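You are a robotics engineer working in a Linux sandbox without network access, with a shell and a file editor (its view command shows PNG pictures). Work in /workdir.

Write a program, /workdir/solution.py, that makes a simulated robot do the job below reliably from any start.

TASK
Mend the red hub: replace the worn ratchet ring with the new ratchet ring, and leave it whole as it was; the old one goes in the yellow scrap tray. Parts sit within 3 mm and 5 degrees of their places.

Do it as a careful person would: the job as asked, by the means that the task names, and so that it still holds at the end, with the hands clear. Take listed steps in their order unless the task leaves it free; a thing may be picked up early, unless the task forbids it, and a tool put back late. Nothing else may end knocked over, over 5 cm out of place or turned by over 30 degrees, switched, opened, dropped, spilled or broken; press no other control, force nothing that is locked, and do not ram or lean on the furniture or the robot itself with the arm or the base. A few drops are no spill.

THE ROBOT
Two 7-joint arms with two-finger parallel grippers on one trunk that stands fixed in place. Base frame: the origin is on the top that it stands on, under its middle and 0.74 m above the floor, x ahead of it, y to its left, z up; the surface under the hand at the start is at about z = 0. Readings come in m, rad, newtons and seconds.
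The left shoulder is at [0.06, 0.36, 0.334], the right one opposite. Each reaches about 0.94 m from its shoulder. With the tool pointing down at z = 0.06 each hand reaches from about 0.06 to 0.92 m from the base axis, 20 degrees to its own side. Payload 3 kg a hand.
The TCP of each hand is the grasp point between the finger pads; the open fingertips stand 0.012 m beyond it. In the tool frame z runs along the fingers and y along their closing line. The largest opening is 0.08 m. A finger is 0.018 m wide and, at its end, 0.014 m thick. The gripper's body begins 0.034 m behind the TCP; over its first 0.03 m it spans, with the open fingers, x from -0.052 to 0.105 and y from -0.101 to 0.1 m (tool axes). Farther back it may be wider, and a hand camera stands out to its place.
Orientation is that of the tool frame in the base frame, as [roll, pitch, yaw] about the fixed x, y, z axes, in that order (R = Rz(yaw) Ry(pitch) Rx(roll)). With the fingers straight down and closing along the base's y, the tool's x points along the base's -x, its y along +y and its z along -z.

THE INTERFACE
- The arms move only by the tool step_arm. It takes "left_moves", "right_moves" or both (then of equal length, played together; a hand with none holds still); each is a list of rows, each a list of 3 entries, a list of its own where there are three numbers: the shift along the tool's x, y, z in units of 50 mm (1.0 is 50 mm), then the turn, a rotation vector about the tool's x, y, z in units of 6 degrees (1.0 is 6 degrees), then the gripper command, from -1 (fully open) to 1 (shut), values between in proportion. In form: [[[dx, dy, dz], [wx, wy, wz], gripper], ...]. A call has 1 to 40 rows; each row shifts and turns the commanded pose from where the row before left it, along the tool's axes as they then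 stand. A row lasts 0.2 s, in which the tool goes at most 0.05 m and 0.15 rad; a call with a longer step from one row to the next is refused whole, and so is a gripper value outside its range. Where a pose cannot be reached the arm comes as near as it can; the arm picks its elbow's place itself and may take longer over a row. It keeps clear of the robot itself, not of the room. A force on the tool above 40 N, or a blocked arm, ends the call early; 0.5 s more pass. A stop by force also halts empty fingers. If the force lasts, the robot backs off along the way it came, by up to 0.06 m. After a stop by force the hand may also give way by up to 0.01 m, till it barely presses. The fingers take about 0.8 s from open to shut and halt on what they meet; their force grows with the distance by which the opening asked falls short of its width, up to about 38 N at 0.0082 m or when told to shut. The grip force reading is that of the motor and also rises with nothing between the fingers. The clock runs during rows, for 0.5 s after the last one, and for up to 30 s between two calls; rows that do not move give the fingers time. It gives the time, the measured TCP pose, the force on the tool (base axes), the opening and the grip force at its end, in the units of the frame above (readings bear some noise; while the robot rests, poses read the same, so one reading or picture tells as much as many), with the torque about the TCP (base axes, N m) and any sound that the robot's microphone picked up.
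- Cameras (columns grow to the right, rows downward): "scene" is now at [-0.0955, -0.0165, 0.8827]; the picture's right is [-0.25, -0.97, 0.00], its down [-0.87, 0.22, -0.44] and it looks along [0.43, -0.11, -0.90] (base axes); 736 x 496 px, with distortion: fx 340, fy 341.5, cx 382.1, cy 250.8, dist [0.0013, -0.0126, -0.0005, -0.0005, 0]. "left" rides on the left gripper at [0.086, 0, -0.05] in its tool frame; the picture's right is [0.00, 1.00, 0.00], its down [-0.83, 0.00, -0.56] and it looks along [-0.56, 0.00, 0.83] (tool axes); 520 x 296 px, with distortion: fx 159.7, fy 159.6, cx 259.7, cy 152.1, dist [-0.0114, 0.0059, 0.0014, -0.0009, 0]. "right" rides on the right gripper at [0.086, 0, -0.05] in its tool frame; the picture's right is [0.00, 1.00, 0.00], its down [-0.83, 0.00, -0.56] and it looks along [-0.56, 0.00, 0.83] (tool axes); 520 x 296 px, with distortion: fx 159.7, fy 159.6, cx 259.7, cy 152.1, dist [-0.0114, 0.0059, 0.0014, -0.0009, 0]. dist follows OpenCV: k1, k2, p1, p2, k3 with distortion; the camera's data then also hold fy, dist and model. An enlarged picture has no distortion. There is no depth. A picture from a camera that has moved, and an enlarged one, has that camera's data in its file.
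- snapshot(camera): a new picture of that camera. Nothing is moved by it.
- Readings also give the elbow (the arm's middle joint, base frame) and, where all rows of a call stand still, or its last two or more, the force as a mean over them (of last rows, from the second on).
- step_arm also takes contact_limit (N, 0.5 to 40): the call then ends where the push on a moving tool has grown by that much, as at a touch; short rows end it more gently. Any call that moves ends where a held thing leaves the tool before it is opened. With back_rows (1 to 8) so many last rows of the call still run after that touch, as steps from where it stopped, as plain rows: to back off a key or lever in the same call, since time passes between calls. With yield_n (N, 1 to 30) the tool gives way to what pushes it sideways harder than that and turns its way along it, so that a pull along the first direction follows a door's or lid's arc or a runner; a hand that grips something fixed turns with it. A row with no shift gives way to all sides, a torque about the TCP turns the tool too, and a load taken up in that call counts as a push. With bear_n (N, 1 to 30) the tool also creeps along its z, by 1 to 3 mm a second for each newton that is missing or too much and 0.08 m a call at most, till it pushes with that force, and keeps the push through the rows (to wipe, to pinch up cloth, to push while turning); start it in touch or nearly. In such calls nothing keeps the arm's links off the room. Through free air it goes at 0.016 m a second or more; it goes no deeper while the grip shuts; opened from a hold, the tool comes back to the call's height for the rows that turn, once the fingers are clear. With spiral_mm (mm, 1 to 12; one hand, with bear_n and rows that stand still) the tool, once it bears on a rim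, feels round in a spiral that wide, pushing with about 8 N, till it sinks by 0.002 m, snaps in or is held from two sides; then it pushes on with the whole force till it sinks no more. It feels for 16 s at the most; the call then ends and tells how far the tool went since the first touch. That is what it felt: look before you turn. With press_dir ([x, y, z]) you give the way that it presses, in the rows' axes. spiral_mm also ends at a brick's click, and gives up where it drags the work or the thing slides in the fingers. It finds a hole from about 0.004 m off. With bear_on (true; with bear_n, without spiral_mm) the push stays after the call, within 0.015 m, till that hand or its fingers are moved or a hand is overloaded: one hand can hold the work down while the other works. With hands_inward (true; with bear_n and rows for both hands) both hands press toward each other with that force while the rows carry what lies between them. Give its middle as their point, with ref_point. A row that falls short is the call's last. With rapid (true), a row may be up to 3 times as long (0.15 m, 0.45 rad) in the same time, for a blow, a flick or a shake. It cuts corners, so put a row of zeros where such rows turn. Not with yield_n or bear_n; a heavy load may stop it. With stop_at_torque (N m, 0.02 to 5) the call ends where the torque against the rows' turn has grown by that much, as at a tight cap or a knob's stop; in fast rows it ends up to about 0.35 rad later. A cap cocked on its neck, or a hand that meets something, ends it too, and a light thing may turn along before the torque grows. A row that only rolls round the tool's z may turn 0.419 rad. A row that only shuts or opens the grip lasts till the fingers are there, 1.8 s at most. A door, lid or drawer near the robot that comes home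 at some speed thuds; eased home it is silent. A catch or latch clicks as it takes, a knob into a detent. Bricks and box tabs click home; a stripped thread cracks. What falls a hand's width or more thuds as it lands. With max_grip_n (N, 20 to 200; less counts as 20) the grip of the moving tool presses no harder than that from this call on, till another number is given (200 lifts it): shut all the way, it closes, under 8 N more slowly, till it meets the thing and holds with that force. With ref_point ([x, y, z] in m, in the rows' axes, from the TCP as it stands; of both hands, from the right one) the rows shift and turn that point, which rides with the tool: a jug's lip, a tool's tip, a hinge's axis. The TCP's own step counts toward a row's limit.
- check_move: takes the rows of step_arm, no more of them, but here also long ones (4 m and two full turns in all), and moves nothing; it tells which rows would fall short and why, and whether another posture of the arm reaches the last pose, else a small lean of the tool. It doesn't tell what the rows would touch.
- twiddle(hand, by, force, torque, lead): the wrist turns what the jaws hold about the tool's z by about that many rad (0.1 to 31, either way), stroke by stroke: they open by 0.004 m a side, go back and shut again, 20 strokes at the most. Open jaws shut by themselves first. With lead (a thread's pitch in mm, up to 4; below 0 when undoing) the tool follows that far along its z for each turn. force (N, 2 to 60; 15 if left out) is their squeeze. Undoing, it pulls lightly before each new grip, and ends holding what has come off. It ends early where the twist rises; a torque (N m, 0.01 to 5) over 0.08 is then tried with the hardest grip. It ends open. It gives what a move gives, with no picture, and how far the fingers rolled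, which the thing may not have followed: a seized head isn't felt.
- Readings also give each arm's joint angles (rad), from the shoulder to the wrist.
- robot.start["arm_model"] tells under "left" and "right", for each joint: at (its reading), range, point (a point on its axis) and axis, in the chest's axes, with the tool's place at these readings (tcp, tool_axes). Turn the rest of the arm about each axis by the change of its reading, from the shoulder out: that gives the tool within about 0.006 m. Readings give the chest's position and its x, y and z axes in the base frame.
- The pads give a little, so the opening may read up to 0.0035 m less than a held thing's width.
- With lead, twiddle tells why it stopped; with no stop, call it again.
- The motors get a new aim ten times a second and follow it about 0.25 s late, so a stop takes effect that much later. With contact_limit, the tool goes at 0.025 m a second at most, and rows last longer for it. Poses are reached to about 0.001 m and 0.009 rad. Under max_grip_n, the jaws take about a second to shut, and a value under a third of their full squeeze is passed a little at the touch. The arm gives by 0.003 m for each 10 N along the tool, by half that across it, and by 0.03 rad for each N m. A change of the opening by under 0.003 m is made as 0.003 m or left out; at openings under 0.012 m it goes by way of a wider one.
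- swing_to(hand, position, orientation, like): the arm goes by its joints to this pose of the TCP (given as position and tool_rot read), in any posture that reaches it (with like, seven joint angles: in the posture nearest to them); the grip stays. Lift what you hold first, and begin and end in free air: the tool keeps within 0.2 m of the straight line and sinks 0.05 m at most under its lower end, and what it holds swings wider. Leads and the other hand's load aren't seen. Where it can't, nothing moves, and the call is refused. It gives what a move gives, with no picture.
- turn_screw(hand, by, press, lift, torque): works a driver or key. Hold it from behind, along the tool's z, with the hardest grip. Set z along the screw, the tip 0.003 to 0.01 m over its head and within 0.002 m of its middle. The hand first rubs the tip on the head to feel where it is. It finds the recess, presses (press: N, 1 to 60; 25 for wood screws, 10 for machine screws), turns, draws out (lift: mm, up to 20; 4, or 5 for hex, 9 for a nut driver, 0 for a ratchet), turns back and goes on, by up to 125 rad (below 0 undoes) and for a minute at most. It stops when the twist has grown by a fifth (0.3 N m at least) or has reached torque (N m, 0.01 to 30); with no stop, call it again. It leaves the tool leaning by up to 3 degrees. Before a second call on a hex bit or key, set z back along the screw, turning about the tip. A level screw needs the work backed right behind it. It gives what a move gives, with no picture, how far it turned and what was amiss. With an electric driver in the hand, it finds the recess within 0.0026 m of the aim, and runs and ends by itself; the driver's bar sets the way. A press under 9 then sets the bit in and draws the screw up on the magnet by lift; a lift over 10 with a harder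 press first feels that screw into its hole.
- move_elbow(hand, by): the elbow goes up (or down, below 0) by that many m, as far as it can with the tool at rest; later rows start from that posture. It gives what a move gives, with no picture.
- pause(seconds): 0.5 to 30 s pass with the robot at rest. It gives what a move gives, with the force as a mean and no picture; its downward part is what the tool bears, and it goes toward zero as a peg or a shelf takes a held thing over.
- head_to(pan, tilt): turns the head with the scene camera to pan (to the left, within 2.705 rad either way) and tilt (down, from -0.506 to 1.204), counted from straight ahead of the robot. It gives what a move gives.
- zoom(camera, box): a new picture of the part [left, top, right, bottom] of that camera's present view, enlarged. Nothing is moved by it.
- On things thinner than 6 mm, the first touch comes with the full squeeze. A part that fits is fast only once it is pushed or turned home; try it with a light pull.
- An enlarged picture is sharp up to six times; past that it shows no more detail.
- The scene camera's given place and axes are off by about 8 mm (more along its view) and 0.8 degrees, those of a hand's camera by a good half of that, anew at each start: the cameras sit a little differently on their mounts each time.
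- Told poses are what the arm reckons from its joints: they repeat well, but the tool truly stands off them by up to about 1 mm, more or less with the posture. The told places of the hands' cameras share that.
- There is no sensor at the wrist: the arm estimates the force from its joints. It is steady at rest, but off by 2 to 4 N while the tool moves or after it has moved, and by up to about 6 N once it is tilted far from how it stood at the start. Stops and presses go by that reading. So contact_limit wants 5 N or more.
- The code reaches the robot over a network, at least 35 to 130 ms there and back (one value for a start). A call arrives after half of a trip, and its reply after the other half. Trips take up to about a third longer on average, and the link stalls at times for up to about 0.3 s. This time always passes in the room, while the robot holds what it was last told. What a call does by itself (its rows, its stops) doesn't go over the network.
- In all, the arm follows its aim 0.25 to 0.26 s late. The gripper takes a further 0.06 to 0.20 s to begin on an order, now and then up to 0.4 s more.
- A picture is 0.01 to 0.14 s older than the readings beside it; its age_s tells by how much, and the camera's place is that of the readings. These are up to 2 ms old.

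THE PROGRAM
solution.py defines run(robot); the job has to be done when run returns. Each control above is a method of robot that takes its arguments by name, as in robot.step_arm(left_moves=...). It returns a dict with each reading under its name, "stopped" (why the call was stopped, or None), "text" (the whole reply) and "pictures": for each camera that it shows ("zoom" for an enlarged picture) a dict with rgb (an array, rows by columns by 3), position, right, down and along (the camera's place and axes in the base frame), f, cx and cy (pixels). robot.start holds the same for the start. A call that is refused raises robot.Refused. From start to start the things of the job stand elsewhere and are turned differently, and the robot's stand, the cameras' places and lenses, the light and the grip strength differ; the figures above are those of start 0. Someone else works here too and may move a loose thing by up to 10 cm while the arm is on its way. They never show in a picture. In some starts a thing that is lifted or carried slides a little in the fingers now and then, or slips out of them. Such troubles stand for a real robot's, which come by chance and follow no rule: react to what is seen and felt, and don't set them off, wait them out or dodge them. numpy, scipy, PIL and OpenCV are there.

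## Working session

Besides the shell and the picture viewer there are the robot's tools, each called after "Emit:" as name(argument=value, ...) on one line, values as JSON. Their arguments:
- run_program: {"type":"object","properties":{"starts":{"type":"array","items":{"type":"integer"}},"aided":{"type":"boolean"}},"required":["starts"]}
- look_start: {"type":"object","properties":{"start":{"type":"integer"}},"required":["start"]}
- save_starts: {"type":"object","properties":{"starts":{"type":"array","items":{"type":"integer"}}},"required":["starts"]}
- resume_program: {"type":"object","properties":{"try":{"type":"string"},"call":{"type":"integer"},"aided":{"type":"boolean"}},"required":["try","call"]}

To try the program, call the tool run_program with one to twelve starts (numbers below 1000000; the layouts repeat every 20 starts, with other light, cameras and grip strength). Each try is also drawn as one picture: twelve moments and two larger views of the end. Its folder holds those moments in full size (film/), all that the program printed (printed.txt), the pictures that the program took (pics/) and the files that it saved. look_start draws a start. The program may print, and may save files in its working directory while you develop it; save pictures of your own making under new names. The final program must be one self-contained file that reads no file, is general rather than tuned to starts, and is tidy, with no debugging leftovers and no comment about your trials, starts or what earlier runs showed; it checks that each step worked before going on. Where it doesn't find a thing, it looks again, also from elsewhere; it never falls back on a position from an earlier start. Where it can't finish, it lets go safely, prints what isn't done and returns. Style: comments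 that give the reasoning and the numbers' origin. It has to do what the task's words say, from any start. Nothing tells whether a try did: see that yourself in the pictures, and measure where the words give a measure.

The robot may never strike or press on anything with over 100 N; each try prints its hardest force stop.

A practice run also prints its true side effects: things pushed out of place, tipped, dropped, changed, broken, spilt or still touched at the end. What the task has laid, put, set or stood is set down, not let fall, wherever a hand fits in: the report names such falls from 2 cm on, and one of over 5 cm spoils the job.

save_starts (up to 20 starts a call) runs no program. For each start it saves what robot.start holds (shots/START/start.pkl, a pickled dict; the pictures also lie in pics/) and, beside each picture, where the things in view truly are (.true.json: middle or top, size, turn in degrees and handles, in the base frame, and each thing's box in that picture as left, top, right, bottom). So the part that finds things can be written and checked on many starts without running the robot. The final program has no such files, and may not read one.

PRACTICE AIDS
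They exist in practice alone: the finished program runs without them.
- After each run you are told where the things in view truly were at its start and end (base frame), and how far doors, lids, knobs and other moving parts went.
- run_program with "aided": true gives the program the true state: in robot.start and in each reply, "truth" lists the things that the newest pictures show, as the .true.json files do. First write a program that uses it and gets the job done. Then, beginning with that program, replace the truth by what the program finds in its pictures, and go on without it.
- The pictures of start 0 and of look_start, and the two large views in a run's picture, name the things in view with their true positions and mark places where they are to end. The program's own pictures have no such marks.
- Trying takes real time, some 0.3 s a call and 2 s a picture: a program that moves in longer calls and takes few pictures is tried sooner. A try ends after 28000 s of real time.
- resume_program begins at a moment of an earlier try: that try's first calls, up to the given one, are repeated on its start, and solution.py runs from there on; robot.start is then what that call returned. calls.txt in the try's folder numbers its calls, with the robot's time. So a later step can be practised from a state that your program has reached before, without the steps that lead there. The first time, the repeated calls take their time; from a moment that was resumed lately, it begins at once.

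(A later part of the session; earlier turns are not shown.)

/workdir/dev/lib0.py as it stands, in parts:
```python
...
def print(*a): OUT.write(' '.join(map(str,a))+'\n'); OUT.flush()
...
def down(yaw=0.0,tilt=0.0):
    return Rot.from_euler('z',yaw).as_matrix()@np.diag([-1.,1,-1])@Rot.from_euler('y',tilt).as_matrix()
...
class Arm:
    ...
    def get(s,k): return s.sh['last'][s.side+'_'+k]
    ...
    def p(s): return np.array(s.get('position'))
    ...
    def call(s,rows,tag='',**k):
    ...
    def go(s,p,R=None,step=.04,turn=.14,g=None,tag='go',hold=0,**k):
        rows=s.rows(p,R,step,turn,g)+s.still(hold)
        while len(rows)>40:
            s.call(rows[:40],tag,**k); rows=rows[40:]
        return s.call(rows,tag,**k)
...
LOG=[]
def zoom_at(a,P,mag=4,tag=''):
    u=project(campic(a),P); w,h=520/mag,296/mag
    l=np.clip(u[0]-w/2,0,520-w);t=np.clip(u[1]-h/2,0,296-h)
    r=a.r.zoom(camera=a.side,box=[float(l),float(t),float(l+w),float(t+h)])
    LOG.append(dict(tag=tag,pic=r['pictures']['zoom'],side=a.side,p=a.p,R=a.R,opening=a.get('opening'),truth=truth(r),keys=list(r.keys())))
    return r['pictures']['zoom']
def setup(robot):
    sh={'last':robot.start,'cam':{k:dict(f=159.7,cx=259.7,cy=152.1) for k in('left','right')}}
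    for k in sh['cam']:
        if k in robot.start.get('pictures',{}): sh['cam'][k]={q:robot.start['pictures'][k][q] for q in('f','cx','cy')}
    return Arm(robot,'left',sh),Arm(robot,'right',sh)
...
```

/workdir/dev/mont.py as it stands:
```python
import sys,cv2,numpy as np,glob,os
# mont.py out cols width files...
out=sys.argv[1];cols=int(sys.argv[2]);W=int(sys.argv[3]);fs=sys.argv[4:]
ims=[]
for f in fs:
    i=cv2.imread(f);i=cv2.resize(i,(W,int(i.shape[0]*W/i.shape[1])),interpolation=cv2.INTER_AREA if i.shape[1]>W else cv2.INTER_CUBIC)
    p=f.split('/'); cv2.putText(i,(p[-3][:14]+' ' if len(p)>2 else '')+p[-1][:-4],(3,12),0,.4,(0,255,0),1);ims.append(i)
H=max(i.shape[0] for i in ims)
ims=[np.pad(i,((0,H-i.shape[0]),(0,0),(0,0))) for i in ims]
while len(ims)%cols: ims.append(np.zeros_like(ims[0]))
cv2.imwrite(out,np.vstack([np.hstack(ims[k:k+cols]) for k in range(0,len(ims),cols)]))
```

```bash
cd /workdir; f(){ sed -E 's/ r\[[^]]*\]//' | tr -s ' ' | cut -c1-170; }; echo S1; sed -n '/cap down/,/worn off/p' runs/007_start1/out.txt | sed -n '6,32p' | f; echo S10; sed -n '/body on/,/cap on/p' runs/007_start10/out.txt | f; echo S5;  sed -n '/spring down/,/worn off/p' runs/007_start5/out.txt | head -7| f; sed -n '/new on/,/spring on/p' runs/007_start5/out.txt | tail -n +5| f; echo S2; sed -n '/cap down/,$p' runs/007_start2/out.txt | tail -n +7| f
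```

```text
S1
go t40.5 l [ 0.1573 -0.1291 0.2203] e[-102.7 85.9 50.3] F[0.3, -0.9, -0.3] op 0.0521 0.1 
go t41.3 l [ 0.1573 -0.1291 0.2203] e[-102.7 85.9 70.3] F[0.2, -0.9, -0.2] op 0.0521 0.1 
grip t42.6 l [ 0.1573 -0.1291 0.2202] e[ 0. 0. -0.1] F[-0.3, -0.7, 0.0] op 0.0 25.2 
pull t44.8 l [ 0.1573 -0.1291 0.2202] e[ 0. 0. -12.1] F[-0.3, -0.7, 0.0] op 0.0 25.5 
go t45.6 l [ 0.1573 -0.1291 0.2202] e[-102.7 85.9 0.2] F[-0.4, -0.7, 0.0] op 0.0 25.9 
EVENT hand body off [-133. -10. 81.] tilt 0 op 0.0
go t48.0 l [ 0.2361 -0.1028 0.2207] e[ 12.3 -23. 0.7] F[-2.5, -1.8, -0.1] op 0.0 25.1 
go t49.7 l [ 0.2274 -0.0781 0.0505] e[3.6 1.7 0.5] F[-0.9, -2.3, -0.1] op 0.0 26.0 
EVENT hand body down [-140. 18. -89.] tilt 0 op 0.0
go t52.9 l [ 0.2245 -0.0801 0.0259] e[ 0.7 -0.3 -0.1] F[-0.7, -3.9, -0.2] op 0.0 25.5 
grip t54.3 l [ 0.2245 -0.0801 0.0258] e[ 0.4 -0.2 -0.2] F[-1.3, -3.9, -0.2] op 0.0518 0.1 
go t55.8 l [ 0.2231 -0.0789 0.2199] e[-0.7 0.9 -0.1] F[-0.2, -2.5, -0.6] op 0.0518 0.0 
go t58.4 l [ 0.2576 -0.2158 0.2202] e[-2.4 -0.8 0.2] F[-1.0, -1.8, -0.8] op 0.0518 0.2 
go t59.8 l [ 0.2597 -0.2151 0.1628] e[-0.3 -0.1 0.3] F[-0.5, -2.8, 1.8] op 0.0416 0.1 
go t61.3 l [ 0.2593 -0.2152 0.1419] e[-0.7 -0.2 -0.6] F[-0.6, -4.0, -0.8] op 0.0416 0.0 
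grip t62.8 l [ 0.2594 -0.2151 0.142 ] e[-0.3 -0. -0.2] F[0.1, -3.9, -0.6] op 0.0343 34.3 
pull t65.0 l [ 0.2596 -0.2149 0.1541] e[-0.1 0.2 -0.1] F[-2.1, -1.9, -1.5] op 0.0343 33.9 
go t66.3 l [ 0.2599 -0.2146 0.2197] e[-0.1 0.4 -0.3] F[-0.9, -2.1, 0.2] op 0.0347 34.1 
go t70.0 l [ 0.311 -0.0744 0.2197] e[-0.3 -0.4 -0.3] F[-0.6, -3.1, -0.1] op 0.0347 34.0 
go t71.5 l [ 0.3106 -0.0739 0.0332] e[-0.7 0.1 -0.3] F[-0.9, -2.8, -1.4] op 0.0347 34.0 
go t73.8 l [ 0.3117 -0.0745 0.0225] e[ 0.4 -0.5 13. ] F[1.0, -1.5, -0.3] op 0.0347 34.0 stopped in row 8 (left hand): the force on the tool changed by as much as was aske
grip t74.8 l [ 0.311 -0.0742 0.0222] e[-0.7 0.3 -0.3] F[0.0, -2.9, -0.4] op 0.0419 0.0 
go t76.3 l [ 0.3118 -0.0731 0.2201] e[0.5 0.9 0.1] F[-0.2, -2.4, 0.7] op 0.0419 0.0 
go t79.7 l [ 0.2605 -0.2147 0.2204] e[0.5 0.3 0.4] F[-1.6, -1.7, -1.1] op 0.0419 0.0 
go t80.7 l [ 0.2599 -0.2152 0.1578] e[-0.1 -0.2 0.3] F[-1.2, -2.9, -1.4] op 0.0459 0.0 
go t82.3 l [ 0.2597 -0.2153 0.1375] e[-0.3 -0.3 0. ] F[-1.0, -3.4, 1.7] op 0.0459 0.1 
grip t83.4 l [ 0.2596 -0.2152 0.1373] e[-0.3 -0. -0.2] F[0.0, -3.1, 0.8] op 0.0287 34.1 
S10
EVENT hand body on [0. 0. 9.] tilt 0 op 0.0347
insert t162.7 l [ 0.3122 -0.1143 0.2133] e[ 2.2 0.7 64.3] F[0.2, 1.4, -0.7] op 0.0347 38.6 
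grip t163.7 l [ 0.3122 -0.1143 0.2133] e[0. 0. 0.] F[0.0, 1.5, -0.3] op 0.0518 0.1 
 >> ['heard: thud']
go t164.5 l [ 0.31 -0.1148 0.2195] e[ 0. 0.2 -0.5] F[0.2, 1.4, -0.3] op 0.0518 0.0 
go t165.8 l [ 0.2896 -0.1148 0.2204] e[109.6 0.2 0.4] F[0.0, -0.4, -1.9] op 0.0419 0.0 
go t166.6 l [ 0.2881 -0.1144 0.2175] e[108.1 0.6 151.5] F[-0.5, 0.4, -3.0] op 0.0419 0.1 
go t167.4 l [ 0.2874 -0.1143 0.2146] e[107.4 0.7 198.6] F[-0.3, 1.2, -2.4] op 0.0419 0.1 
grip t168.8 l [ 0.2874 -0.1143 0.2146] e[0. 0. 0.] F[-0.3, 1.2, -2.3] op 0.0 24.9 
EVENT hand cap grip [109. 2. 206.] tilt 0 op 0.0
go t169.7 l [ 0.2758 -0.1139 0.2154] e[95.8 1.1 -4.6] F[-0.6, 0.5, -1.9] op 0.0 24.7 
go t170.4 l [ 0.3093 -0.1146 0.2205] e[-0.7 0.4 0.5] F[-1.4, 1.8, -1.4] op 0.0 25.1 
EVENT hand cap on [130. 1. 212.] tilt 0 op 0.0
S5
EVENT hand spring down [ 0. -1. 11.] tilt 0 op 0.0245
go t84.2 r [0.2277 0.2071 0.2192] e[ 1.4 -4.9 78.4] F[0.9, -0.6, 0.1] op 0.0245 33.0 
go t92.8 r [0.2277 0.2071 0.2192] e[ 1.6 -5. 79.5] F[0.8, -0.7, 0.1] op 0.0245 32.9 
go t98.5 r [0.2276 0.2071 0.2192] e[ 1. -3.3 51.7] F[0.7, -0.4, 0.3] op 0.0245 33.5 
grip t99.5 r [0.2277 0.2071 0.2192] e[0.1 0. 0. ] F[0.8, -0.5, 0.1] op 0.0423 0.1 
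 >> ['heard: thud']
go t100.3 r [0.2277 0.2071 0.2192] e[ 3.9 -13.1 -0.8] F[0.8, -0.3, 0.3] op 0.0423 0.1 
go t143.5 r [0.2594 0.0846 0.2194] e[-0.6 -0.4 -0.6] F[0.3, 0.9, -0.8] op 0.0455 0.2 
go t148.0 r [0.228 0.2074 0.2188] e[ 4.2 -12.8 -1.2] F[-1.8, -1.1, -1.4] op 0.0455 0.0 
go t148.8 r [0.228 0.2073 0.2189] e[ 4.2 -12.9 155.4] F[-1.6, -1.1, -1.1] op 0.0455 0.1 
EVENT moved spring [0.2238 0.2202] {'name': 'ratchet spring', 'centre': [0.223, 0.196, 0.004], 'size': [0.026, 0.026, 0.007], 'yaw': -167.0, 'tilt': 0, 'foot_top_z': [0.0
go t149.7 r [0.228 0.2074 0.2203] e[0. 0.1 0.3] F[-1.6, -0.4, -0.9] op 0.0455 0.1 
go t150.5 r [0.2229 0.1954 0.2199] e[-0.1 -0.6 -0.1] F[0.4, 0.5, 0.0] op 0.0455 0.0 
go t151.3 r [0.2232 0.1955 0.2153] e[ 0.2 -0.5 151.8] F[-0.1, 0.9, -0.2] op 0.0455 0.1 
go t152.2 r [0.2232 0.1954 0.2152] e[ 0.2 -0.6 201.7] F[0.2, 0.9, -0.1] op 0.0455 0.0 
grip t153.3 r [0.2232 0.1954 0.2152] e[0. 0. 0.] F[-0.1, 0.8, -0.1] op 0.0 26.0 
EVENT hand spring grip [ 1. 0. 211.] tilt 0 op 0.0
go t154.2 r [0.2235 0.1964 0.2203] e[0.5 0.4 0.3] F[1.0, 1.0, -0.1] op 0.0 25.1 
go t156.6 r [0.261 0.085 0.2196] e[ 1. 0. -0.4] F[0.1, 1.1, 0.5] op 0.0 26.0 
EVENT hand spring on [ 36. 110. 216.] tilt 0 op 0.0
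S2
go t43.1 r [0.3104 0.0349 0.15 ] e[ 0.4 -0.1 0. ] F[2.2, -1.1, 0.8] op 0.0522 0.0 
grip t44.9 r [0.3102 0.0349 0.1501] e[-0. -0.1 0.1] F[1.1, -1.3, 0.5] op 0.0345 37.4 
pull t47.0 r [0.3105 0.0347 0.1616] e[ 0.3 -0.3 -0.4] F[1.8, -0.3, -0.5] op 0.0342 37.0 
go t48.2 r [0.3092 0.0352 0.2203] e[-0.8 0.2 0.3] F[1.7, -0.1, 0.1] op 0.0342 37.0 
EVENT hand body off [ 0. 1. 18.] tilt 0 op 0.0342
go t49.9 r [0.1948 0.1316 0.2195] e[-0.3 0.2 -0.5] F[2.2, -1.0, 1.0] op 0.0342 37.4 
go t51.0 r [0.1957 0.1317 0.1558] e[ 0.6 0.3 105.8] F[0.8, -0.3, 0.3] op 0.0 28.7 stopped in row 2 (right hand): the held thing left the tool; the commanded pose is now t
 >> ['heard: thud']
EVENT lost
9, 2.36, -0.098, 0.614, 2.07]
right_elbow: [0.1139, -0.2339, 0.631]
chest position: [0.0, 0.0001, 0.3339]
chest axes: [[1.0, 0.0, 0.0], [0.0, 1.0, 0.0], [0.0, 0.0, 1.0]]
head pan, tilt: [0.035, 1.051]
 T black freehub body [0.193, 0.133, 0.02] -141.0 0 [0.0, 0.04]
 T new ratchet ring [0.433, 0.129, 0.005] -129.0 0 [0.0, 0.009]
go t55.8 r [0.1951 0.1312 0.2496] e[-0.6 -0.5 -0.4] F[1.6, -0.6, -0.2] op 0.0 28.3 
EVENT lies body {'name': 'black freehub body', 'centre': [0.193, 0.133, 0.02], 'size': [0.04, 0.04, 0.04], 'yaw': -141.0, 'tilt': 0, 'foot_top_z': [0.0, 0.04]}
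go t56.6 r [0.1927 0.1329 0.2501] e[-0.3 -0.1 0.1] F[1.1, -0.4, 1.3] op 0.0 29.0 
```

```bash
cd /workdir; grep -n -E ' 1(5[5-9]|6[0-3])\.' runs/007_start10/calls.txt; cat > dev/e6.py <<'E'
def run(robot):
    print(robot.start['text'])
    L,Rr=setup(robot); a=L
    rows=a.rows([.31,-.115,.149],down(0),.002)
    r=robot.check_move(left_moves=rows); print(r.keys(),r['text'])
    r=a.call(rows,contact_limit=6); print(r['text'])
    r=robot.check_move(left_moves=a.rows([.18,-.115,.22],down(0),1)); print(r['text'])
    r=robot.move_elbow(hand='left',by=.1); print(r['text'])
    r=robot.move_elbow(hand='left',by=-.2); print(r['text'])
E
cat dev/lib0.py dev/e6.py > solution.py; python3 dev/mont.py m.png 2 600 runs/007_start10/film/0[19]*.png  runs/007_start10/film/1*.png
```

```text
104:104 155.7 s step_arm
105:105 156.7 s step_arm
106:106 156.8 s zoom
107:107 158.4 s step_arm
108:108 161.1 s step_arm
109:109 161.1 s zoom
110:110 162.7 s step_arm
111:111 163.7 s step_arm
```

View /workdir/m.png

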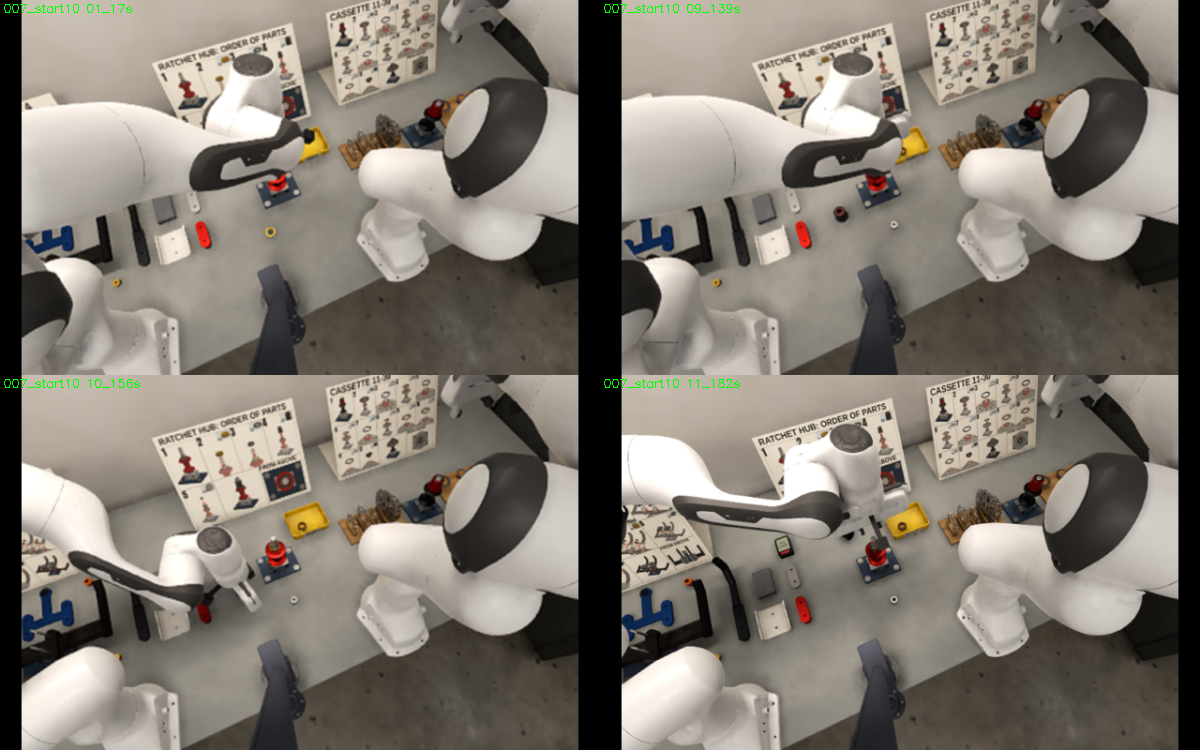

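Emit:
resume_program(try="007_start10", call=108)

```text
start 10: the program ran to its end; ended at 165 s after 5 calls; force stops 0; side effects: hs freehub is still touched; picture: runs/008_start10/film.png
truly, at the start (base frame, m): new ratchet ring middle [0.189, -0.042, 0.005], turned 88.0 degrees; black freehub body middle [0.31, -0.115, 0.14], turned -90.0 degrees; axle end cap middle [0.31, -0.115, 0.168], turned -90.0 degrees; scrap top [0.42, -0.26, 0.004], turned -90.0 degrees; sprocket cluster middle [0.33, -0.506, 0.072], turned 90.0 degrees; nineteen-tooth sprocket middle [0.332, -0.545, 0.05], turned 180.0 degrees; twenty-one-tooth sprocket middle [0.332, -0.425, 0.054], turned 180.0 degrees; fifteen-tooth sprocket middle [0.33, -0.465, 0.042], turned -90.0 degrees; cassette leaflet middle [0.633, -0.655, 0.133], turned -90.0 degrees; hub service leaflet middle [0.633, -0.121, 0.133], turned -90.0 degrees; seventeen-tooth sprocket middle [0.331, -0.385, 0.046], turned 180.0 degrees; sprocket holder middle [0.33, -0.465, 0.019], turned -90.0 degrees; bike computer middle [0.49, 0.14, 0.009], turned -90.0 degrees; short silver riser middle [0.38, 0.14, 0.005], turned -90.0 degrees; yellow scrap tray middle [0.42, -0.26, 0.015], turned -90.0 degrees
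truly, at the end (base frame, m): new ratchet ring middle [0.31, -0.115, 0.124], turned 125.0 degrees; ratchet spring middle [0.311, -0.116, 0.132], turned -89.0 degrees; black freehub body middle [0.312, -0.115, 0.203], turned -89.0 degrees; axle end cap middle [0.18, -0.115, 0.008], turned -89.0 degrees; worn ratchet ring middle [0.41, -0.24, 0.009], turned -73.0 degrees; scrap top [0.42, -0.26, 0.004], turned -90.0 degrees; yellow scrap tray middle [0.42, -0.26, 0.015], turned -90.0 degrees; seventeen-tooth sprocket middle [0.331, -0.385, 0.046], turned 180.0 degrees; tall red riser middle [0.26, 0.14, 0.01], turned -90.0 degrees; short silver riser middle [0.38, 0.14, 0.005], turned -90.0 degrees; hub service leaflet middle [0.633, -0.121, 0.133], turned -90.0 degrees; twenty-one-tooth sprocket middle [0.332, -0.425, 0.054], turned 180.0 degrees; sprocket cluster middle [0.33, -0.506, 0.072], turned 90.0 degrees; bike computer middle [0.49, 0.14, 0.009], turned -90.0 degrees; nineteen-tooth sprocket middle [0.332, -0.545, 0.05], turned 180.0 degrees; fifteen-tooth sprocket middle [0.33, -0.465, 0.042], turned -90.0 degrees
```

```bash
cd /workdir; d=$(ls -d runs/* | tail -1); grep -v -E '^(right_|chest|head|left_(torque|open|grip|force|mean))' $d/out.txt | cut -c1-600
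```

```text
time: 161.1
left_position: [0.3105, -0.115, 0.22]
left_tool_rot: [3.14, 0.009, -3.138]
left_joint angles: [2.859, -0.841, -1.63, 2.166, -0.963, 1.15, 1.731]
left_elbow: [0.3118, 0.3471, 0.541]
left joints allow a turn about the tool's z of: [5.411, -0.349]
dict_keys(['stopped', 'text', 'left hand would fall short', 'pictures']) left hand would fall short: row 5, 22, 28, 35 (row 5: joint 1 at its end (1 is at the shoulder); short by 0.003 m and 0.0 rad; another posture of the arm reaches the last pose)
 t162.7 l [ 0.312  -0.1147  0.2129] e[ 2.   0.3 63.9] r[-7. -5. 11.] F[0.4, 1.4, -0.8] op 0.0347 39.1 
time: 162.7
left_position: [0.312, -0.1147, 0.2129]
left_tool_rot: [-3.135, 0.005, -3.131]
left_joint angles: [2.855, -0.946, -1.611, 2.162, -1.052, 1.204, 1.778]
left_elbow: [0.3311, 0.354, 0.516]
left hand out of reach, approached as far as the arm can: row 5 (row 5: joint 1 at its end (1 is at the shoulder); short by 0.003 m and 0.0 rad)
left joints allow a turn about the tool's z of: [5.411, -0.175]
left hand would fall short: row 1 (row 1: joint 1 at its end (1 is at the shoulder); short by 0.112 m and 0.017 rad; another posture of the arm reaches the last pose)
time: 163.7
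left_position: [0.3121, -0.1148, 0.2129]
left_tool_rot: [-3.135, 0.005, -3.131]
left_joint angles: [2.857, -0.929, -1.616, 2.164, -1.04, 1.19, 1.772]
left_elbow: [0.3281, 0.353, 0.52]
left hand out of reach, approached as far as the arm can: row 1
time: 164.7
left_position: [0.3124, -0.1149, 0.2129]
left_tool_rot: [-3.135, 0.005, -3.131]
left_joint angles: [2.857, -1.082, -1.562, 2.15, -1.155, 1.311, 1.824]
left_elbow: [0.3509, 0.359, 0.483]
left hand out of reach, approached as far as the arm can: row 1
```

```bash
cd /workdir
cat > dev/kin.py <<'E'
class Kin:
    def __init__(s,m,chest):
        s.at=np.array(m['at']);s.lim=np.array(m['range']);s.pt=np.array(m['point'])+chest
        s.ax=np.array(m['axis']);s.ax/=np.linalg.norm(s.ax,axis=1)[:,None]
        s.tcp=np.array(m['tcp'])+chest; s.R0=Rot.from_matrix(np.array(m['tool_axes']).T).as_matrix()
    def fk(s,q):
        turns=Rot.from_rotvec(s.ax*(q-s.at)[:,None]).as_matrix()
        R=np.eye(3);t=np.zeros(3);P=[];A=[]
        for i in range(7):
            P.append(R@s.pt[i]+t);A.append(R@s.ax[i]); R=R@turns[i]; t=P[-1]-R@s.pt[i]
        return R@s.tcp+t,R@s.R0,np.array(P),np.array(A)
    def ik(s,p,R,q):
        q=np.array(q,float)
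        for it in range(80):
            p1,R1,P,A=s.fk(q)
            e=np.r_[p-p1,.3*Rot.from_matrix(R@R1.T).as_rotvec()]
            J=np.vstack([np.cross(A,p1-P).T,.3*A.T])
            Ji=J.T@np.linalg.inv(J@J.T+1e-4*np.eye(6))
            want=np.zeros(7);want[2]=-q[2]
            d=Ji@e+(np.eye(7)-Ji@J)@want*.7*(it<60)
            q+=d*min(1,.4/np.abs(d).max())
            q[6]=(q[6]-s.lim[6].mean()+np.pi)%(2*np.pi)-np.pi+s.lim[6].mean()
            if np.abs(d).max()<1e-3:break
        return q,np.linalg.norm(e)
def swing(a,p,R,q0=None):
    q0=a.get('joint angles') if q0 is None else q0
    q,e=a.k.ik(np.array(p),R,q0)
    t0=a.sh['last']['time']
    try: r=a.r.swing_to(hand=a.side,position=list(map(float,p)),orientation=Rot.from_matrix(R).as_euler('xyz').tolist(),like=q.tolist())
    except a.r.Refused as ex: print('refused',ex,q); return
    a.sh['last']=r; a.cp,a.cR=np.array(p),R
    print('swing',a.side,round(r['time']-t0,1),'e',((a.p-p)*1000).round(1),(Rot.from_matrix(a.R@R.T).as_rotvec()*1000).round(),'want',q.round(2),'got',np.round(a.get('joint angles'),2),r['stopped'],[l for l in r['text'].split('\n') if ': [' not in l and not l.startswith(('time','left_','right_'))])
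E
cat > dev/e7.py <<'E'
def run(robot):
    try: job(robot)
    finally: pickle.dump(LOG,open('log.pkl','wb'))
def job(robot):
    L,Rr=setup(robot)
    for a in(L,Rr): a.k=Kin(robot.start['arm_model'][a.side],np.array(robot.start['chest position']))
    swing(Rr,[.22,-.78,.48],down(-1.2))
    swing(L,[.22,.78,.48],down(1.2))
    r=robot.head_to(pan=-.3,tilt=1.1); print(r['pictures'].keys()); robot.snapshot(camera='scene')
    swing(L,[.31,-.115,.23],down(0))
    for p,R in(([.19,-.02,.23],down(-.7)),([.18,-.115,.23],down(0)),([.42,-.26,.23],down(0.5)),([.38,.0,.23],down(-2.1))):
        swing(L,p,R)
        L.go([p[0],p[1],.04],R); print(L.get('joint angles'))
        L.go(p,R); print(L.get('joint angles'))
        swing(L,[.31,-.115,.23],down(0))
    swing(L,[.312,-.115,.23],down(0))
    # hand seen from the side
    swing(L,[.4,.15,.38],down(0))
    d=np.array([0,1.,0]); up=np.array([0,0,1.])
    # right camera looks along +y, level
    Rt=Rot.from_euler('z',np.pi/2).as_matrix()@down(0,0)@Rot.from_euler('y',-np.radians(90-34.2)).as_matrix()
    print(Rt@[-.5623,0,.827])
    swing(Rr,np.array([.4,-.25,.45])-Rt@[.086,0,-.05],Rt)
    for yaw in(0,-np.pi/2,np.pi/2):
        swing(L,[.4,.15,.38],down(yaw))
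        z=zoom_at(Rr,[.38,.15,.5],2,'hand'); LOG[-1].update(Lp=L.p,LR=L.R,q=L.get('joint angles'),k=robot.start['arm_model']['left'])
E
cat dev/lib0.py dev/kin.py dev/e7.py > solution.py
```

```text
(no output)
```

Emit:
run_program(starts=[10])

```text
start 10: the program ran to its end; ended at 42 s after 30 calls; force stops 2, the hardest at 50 N; side effects: none; picture: runs/009_start10/film.png
truly, at the start (base frame, m): new ratchet ring middle [0.189, -0.042, 0.005], turned 88.0 degrees; black freehub body middle [0.31, -0.115, 0.14], turned -90.0 degrees; axle end cap middle [0.31, -0.115, 0.168], turned -90.0 degrees; scrap top [0.42, -0.26, 0.004], turned -90.0 degrees; sprocket cluster middle [0.33, -0.506, 0.072], turned 90.0 degrees; nineteen-tooth sprocket middle [0.332, -0.545, 0.05], turned 180.0 degrees; twenty-one-tooth sprocket middle [0.332, -0.425, 0.054], turned 180.0 degrees; fifteen-tooth sprocket middle [0.33, -0.465, 0.042], turned -90.0 degrees; cassette leaflet middle [0.633, -0.655, 0.133], turned -90.0 degrees; hub service leaflet middle [0.633, -0.121, 0.133], turned -90.0 degrees; seventeen-tooth sprocket middle [0.331, -0.385, 0.046], turned 180.0 degrees; sprocket holder middle [0.33, -0.465, 0.019], turned -90.0 degrees; bike computer middle [0.49, 0.14, 0.009], turned -90.0 degrees; short silver riser middle [0.38, 0.14, 0.005], turned -90.0 degrees; yellow scrap tray middle [0.42, -0.26, 0.015], turned -90.0 degrees
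truly, at the end (base frame, m): new ratchet ring middle [0.189, -0.042, 0.005], turned 88.0 degrees; black freehub body middle [0.31, -0.115, 0.14], turned -92.0 degrees; axle end cap middle [0.31, -0.115, 0.17], turned -103.0 degrees; scrap top [0.42, -0.26, 0.004], turned -90.0 degrees; short silver riser middle [0.38, 0.14, 0.005], turned -90.0 degrees; grey arm pad middle [0.39, 0.227, 0.011], turned -90.0 degrees; bike computer middle [0.49, 0.14, 0.009], turned -90.0 degrees; tall red riser middle [0.26, 0.14, 0.01], turned -90.0 degrees; bar extension middle [0.364, 0.315, 0.042], turned -90.0 degrees; white arm cup middle [0.265, 0.227, 0.01], turned -90.0 degrees
```

```bash
cd /workdir; d=$(ls -d runs/* | tail -1); tr -s ' ' < $d/out.txt | cut -c1-260; python3 dev/mont.py m.png 2 736 $(ls $d/pics/*scene.png | tail -1) $d/pics/*zoom.png
```

```text
swing right 2.1 e [-0.4 -0.3 0.5] [-1. 1. 1.] want [-1.2 -0.35 -0. 2.06 -0. 1.43 -0.01] got [-1.18 -0.35 -0.02 2.06 -0.01 1.43 -0. ] None []
swing left 3.7 e [-0.5 -0.3 0.4] [ 1. -4. -2.] want [-1.2 -0.35 -0. 2.06 -0. 1.43 -0.01] got [-1.18 -0.35 -0.03 2.06 -0.01 1.43 -0. ] None []
dict_keys([])
refused it found no way there; nothing moved [-2.05 -2.5933 0.0045 2.2302 3.135 2.7783 1.0814]
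refused it found no way there; nothing moved [-1.8415 -2.7906 0.0359 2.6711 3.0391 3.021 0.4645]
go t11.2 l [0.2077 0.4658 0.3075] e[ 17.7 485.8 267.5] r[ -0. 0. 1154.] F[0.6, 2.0, -0.7] op 0.0799 0.1 
[-1.363, -1.616, 0.579, 3.014, 0.586, 1.723, -0.841]
go t12.0 l [0.2089 0.4646 0.3074] e[ 18.9 484.6 77.4] r[ -1. 2. 1154.] F[0.3, 2.6, -0.9] op 0.0799 0.0 
[-1.361, -1.616, 0.583, 3.012, 0.588, 1.724, -0.836]
refused it found no way there; nothing moved [-2.0504 -2.5933 0.0043 2.2302 3.1354 2.7783 1.0816]
refused it found no way there; nothing moved [-1.8121 -2.6688 0.0049 2.3916 3.1336 2.8642 1.3173]
go t12.9 l [0.2088 0.4647 0.3074] e[ 28.8 579.7 267.4] r[ -2. 2. 454.] F[0.3, 2.2, -0.9] op 0.0799 0.1 
[-1.361, -1.614, 0.583, 3.012, 0.588, 1.724, -0.836]
go t13.7 l [0.2088 0.4647 0.3074] e[ 28.8 579.7 77.4] r[ -2. 2. 454.] F[0.2, 2.4, -1.1] op 0.0799 0.1 
[-1.361, -1.614, 0.583, 3.012, 0.588, 1.724, -0.836]
refused it found no way there; nothing moved [-2.0503 -2.5933 0.0043 2.2302 3.1354 2.7783 1.0816]
swing left 4.1 e [-0.3 -0.2 -0.4] [ 5. -2. 5.] want [-2.09 -2.2 0. 1.44 3.14 2.38 1.54] got [-1.3 -1.55 1.36 1.34 1.59 1.78 1. ] None []
go t19.4 l [ 0.4203 -0.2603 0.0396] e[ 0.3 -0.3 -0.4] r[ 5. -2. 3.] F[0.8, 2.5, -1.5] op 0.0799 0.0 
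[-1.274, -1.71, 1.618, 1.356, 1.693, 1.497, 1.007]
go t21.0 l [ 0.4198 -0.2589 0.2301] e[-0.2 1.1 0.1] r[0. 0. 3.] F[0.4, 1.1, -1.4] op 0.0799 0.0 
[-1.272, -1.389, 1.532, 1.354, 1.401, 1.646, 1.007]
refused it found no way there; nothing moved [-2.0498 -2.5933 0.0047 2.2302 3.1347 2.7783 1.0811]
refused it found no way there; nothing moved [-2.291 -2.6812 0.0051 2.4187 3.1329 2.8789 -1.2625]
go t24.9 l [ 0.3979 -0.1074 0.1165] e[ 17.9 -107.4 76.5] r[ 0. 6. 1018.] F[2.2, -1.8, 0.0] op 0.0799 0.1 stopped in row 14 (left hand): the force on the tool passed its limit at 48 N (the readings are from after the
[-1.131, -0.862, 2.009, 2.047, 1.016, 0.949, -0.771]
go t25.8 l [ 0.3984 -0.1086 0.1201] e[ 18.4 -108.6 -109.9] r[ -2. -11. 1001.] F[1.3, -1.3, -1.6] op 0.0799 0.0 stopped in row 2 (left hand): the force on the tool passed its limit at 50 N (the readings are from after the 
 >> ['heard: pop']
[-1.122, -0.864, 2.002, 2.046, 1.004, 0.944, -0.777]
refused it found no way there; nothing moved [-2.0499 -2.5933 0.0047 2.2302 3.1348 2.7783 1.0812]
refused it found no way there; nothing moved [-2.0533 -2.5917 0.0046 2.2268 3.135 2.7766 1.078 ]
swing left 4.1 e [-0.3 -0.1 -0.1] [-2. -0. 2.] want [ 0.55 -0.49 0. 2.44 0. 1.19 0.55] got [ 0.54 -0.49 0.01 2.44 0.01 1.19 0.55] None ['stops so far: 2, the hardest at 50 N']
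[0. 1.0001 0.0002]
swing right 3.1 e [-0.1 -0.4 -0.2] [ 0. -3. 2.] want [ 0.13 -0.69 0. 2.5 1.01 1.33 -1.7 ] got [ 0.16 -0.69 -0.01 2.5 1. 1.32 -1.7 ] None ['stops so far: 2, the hardest at 50 N']
swing left 0.8 e [-0.2 -0.1 0.1] [-2. -0. 2.] want [ 0.55 -0.49 0. 2.44 0. 1.19 0.55] got [ 0.54 -0.49 0.01 2.44 0.01 1.19 0.55] None ['stops so far: 2, the hardest at 50 N']
swing left 2.9 e [-0.2 -0.1 -0.1] [ 2. 4. -4.] want [ 0.56 -0.49 -0. 2.44 -0. 1.19 -1.02] got [ 0.55 -0.49 0. 2.44 0. 1.2 -1.02] None ['stops so far: 2, the hardest at 50 N']
swing left 5.0 e [ 0. -0.2 -0.4] [-2. -0. 2.] want [ 0.56 -0.49 -0. 2.44 -0. 1.19 2.12] got [ 0.41 -0.49 0.12 2.44 0.06 1.19 2.07] None ['stops so far: 2, the hardest at 50 N']
```

View /workdir/m.png

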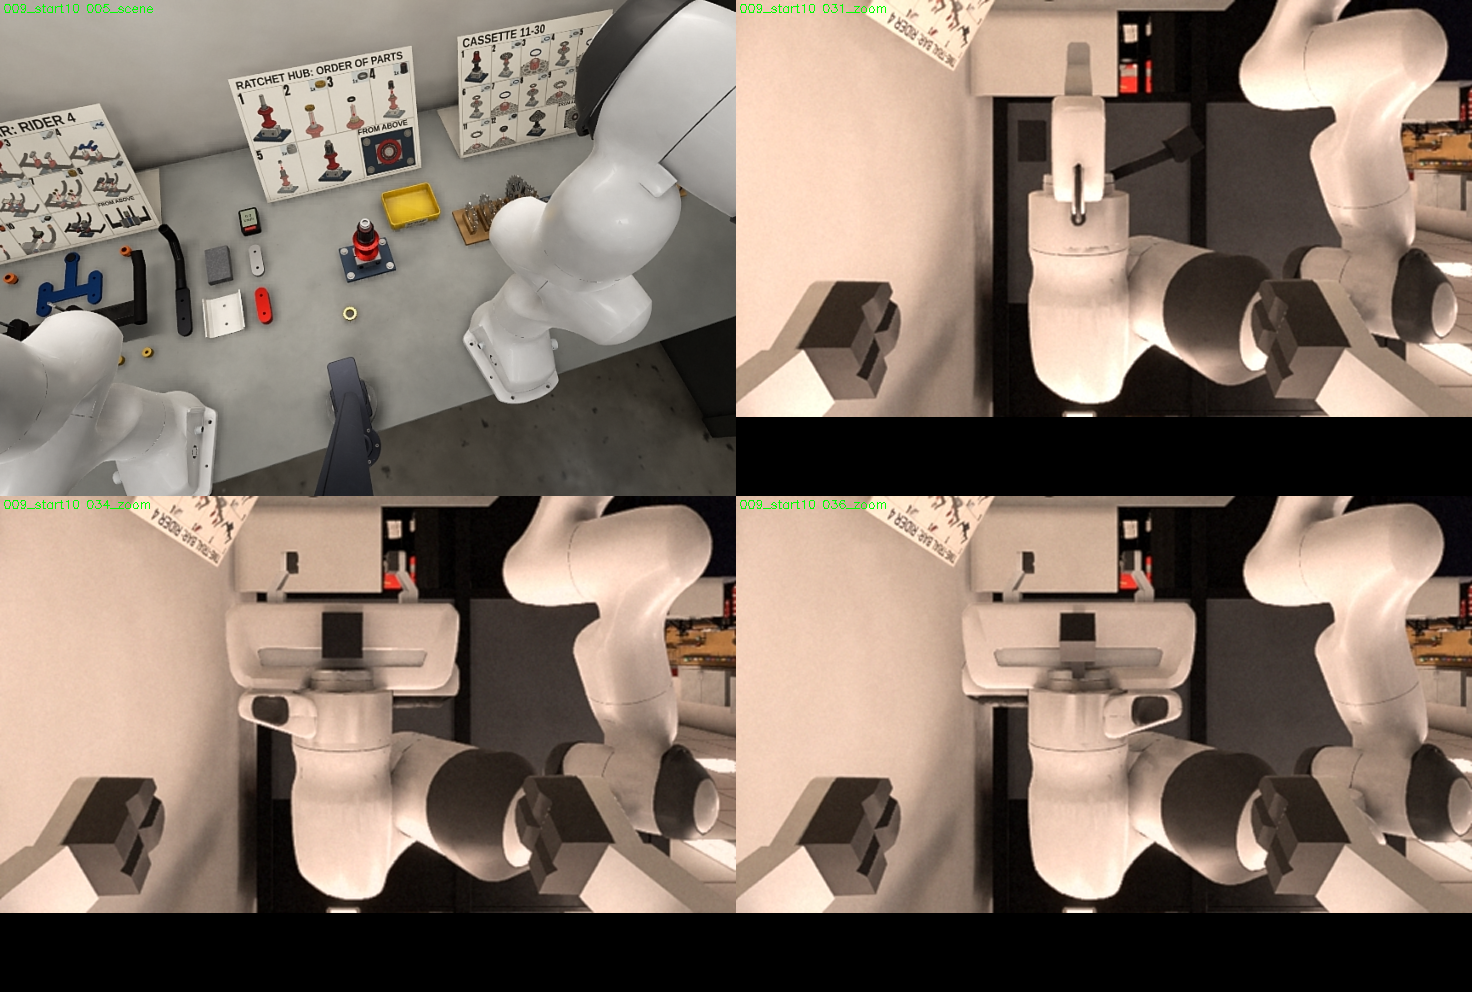

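```bash
cd /workdir; cat > t.py <<'E'
import pickle,numpy as np,cv2
L=pickle.load(open('runs/009_start10/log.pkl','rb'))
def project(pic,P):
    d=np.asarray(P)-pic['position']; z=d@pic['along']
    return np.stack([pic['cx']+pic['f']*(d@pic['right'])/z,pic['cy']+pic.get('fy',pic['f'])*(d@pic['down'])/z],-1)
out=[]
for e,ax in((L[0],0),(L[1],1)):
    u=np.arange(-.2,.14,.0005) if ax==1 else np.arange(-.14,.2,.0005); v=np.arange(-.31,.03,.0005)
    U,V=np.meshgrid(u,v); P=np.zeros(U.shape+(3,));P[...,ax]=U;P[...,2]=V
    px=project(e['pic'],P@e['LR'].T+e['Lp']).astype(np.float32)
    im=cv2.remap(e['pic']['rgb'][:,:,::-1],px[...,0],px[...,1],cv2.INTER_CUBIC).copy()
    for i,a in enumerate(u):
        if round(a*1e4)%200==0: im[:,i]=im[:,i]*.6+np.array([0,100,0]);cv2.putText(im,str(round(a*1e3)),(i-10,10),0,.35,(255,0,0))
    for i,a in enumerate(v):
        if round(a*1e4)%200==0: im[i]=im[i]*.6+np.array([0,100,0]);cv2.putText(im,str(round(a*1e3)),(0,i),0,.35,(255,0,0))
    out.append(im[:680,:680])
cv2.imwrite('m.png',np.hstack(out))
E
python3 t.py
```

```text
(no output)
```

View /workdir/m.png

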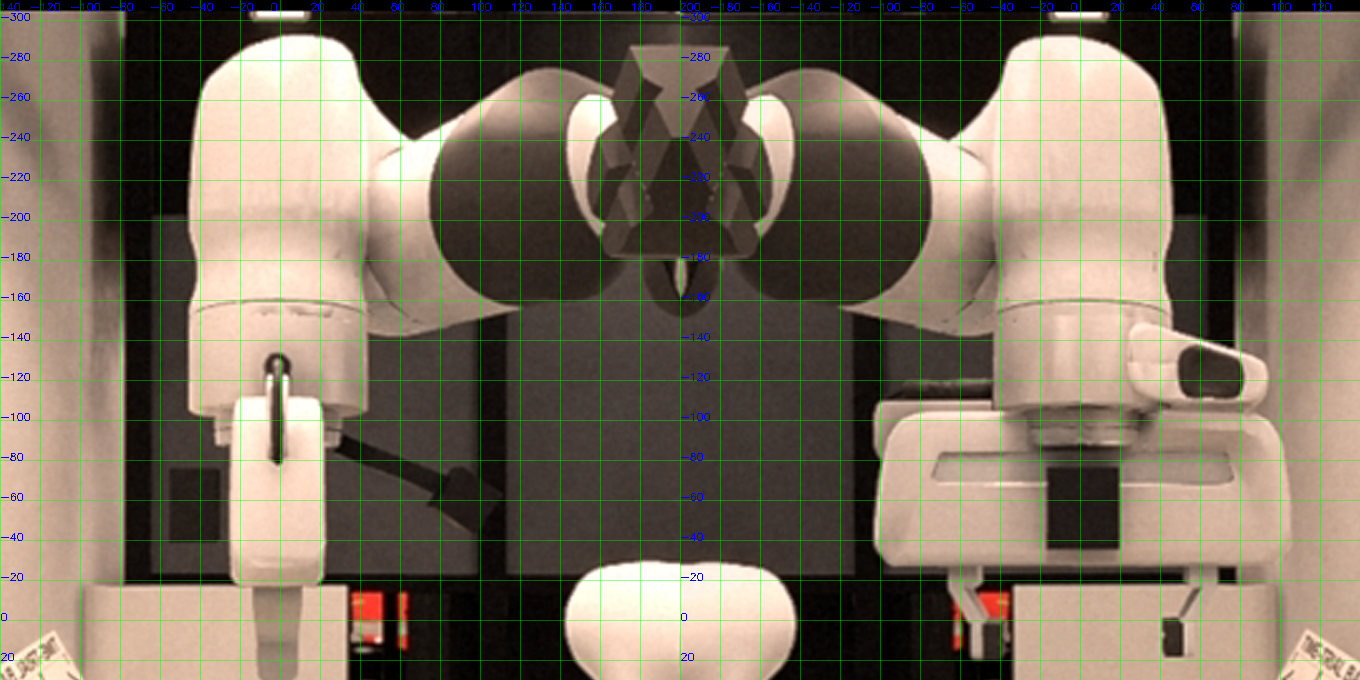

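```bash
cd /workdir
cat > t.py <<'E'
import pickle,numpy as np,cv2
ims=[]
for r in('007_start2','007_start10'):
    L=pickle.load(open(f'runs/{r}/log.pkl','rb'))
    ims+=[e['pic']['rgb'][:,:,::-1] for e in L if e['tag']=='fingers']
    print([(e['opening'],e['pic']['f']) for e in L if e['tag']=='fingers'])
a=cv2.imread('runs/006_start0/pics/118_zoom.png')[50:330,210:530];b=cv2.imread('runs/006_start0/pics/112_zoom.png')[50:330,210:530]
ims+=[cv2.resize(x,(736,644),interpolation=cv2.INTER_CUBIC)[110:110+419] for x in(a,b)]
ims=[i[:419] for i in ims]
cv2.imwrite('m.png',np.vstack([np.hstack(ims[k:k+2]) for k in(0,2,4)]))
E
python3 t.py
```

```text
[(0.08, 349.5), (0.0304, 349.5)]
[(0.0799, 349.5), (0.0297, 349.5)]Traceback (most recent call last):
  File "/workdir/t.py", line 10, in <module>
    cv2.imwrite('m.png',np.vstack([np.hstack(ims[k:k+2]) for k in(0,2,4)]))
                        ~~~~~~~~~^^^^^^^^^^^^^^^^^^^^^^^^^^^^^^^^^^^^^^^^^
    return _nx.concatenate(arrs, 0, dtype=dtype, casting=casting)
           ~~~~~~~~~~~~~~~^^^^^^^^^^^^^^^^^^^^^^^^^^^^^^^^^^^^^^^
ValueError: all the input array dimensions except for the concatenation axis must match exactly, but along dimension 1, the array at index 0 has size 1040 and the array at index 2 has size 1472
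```

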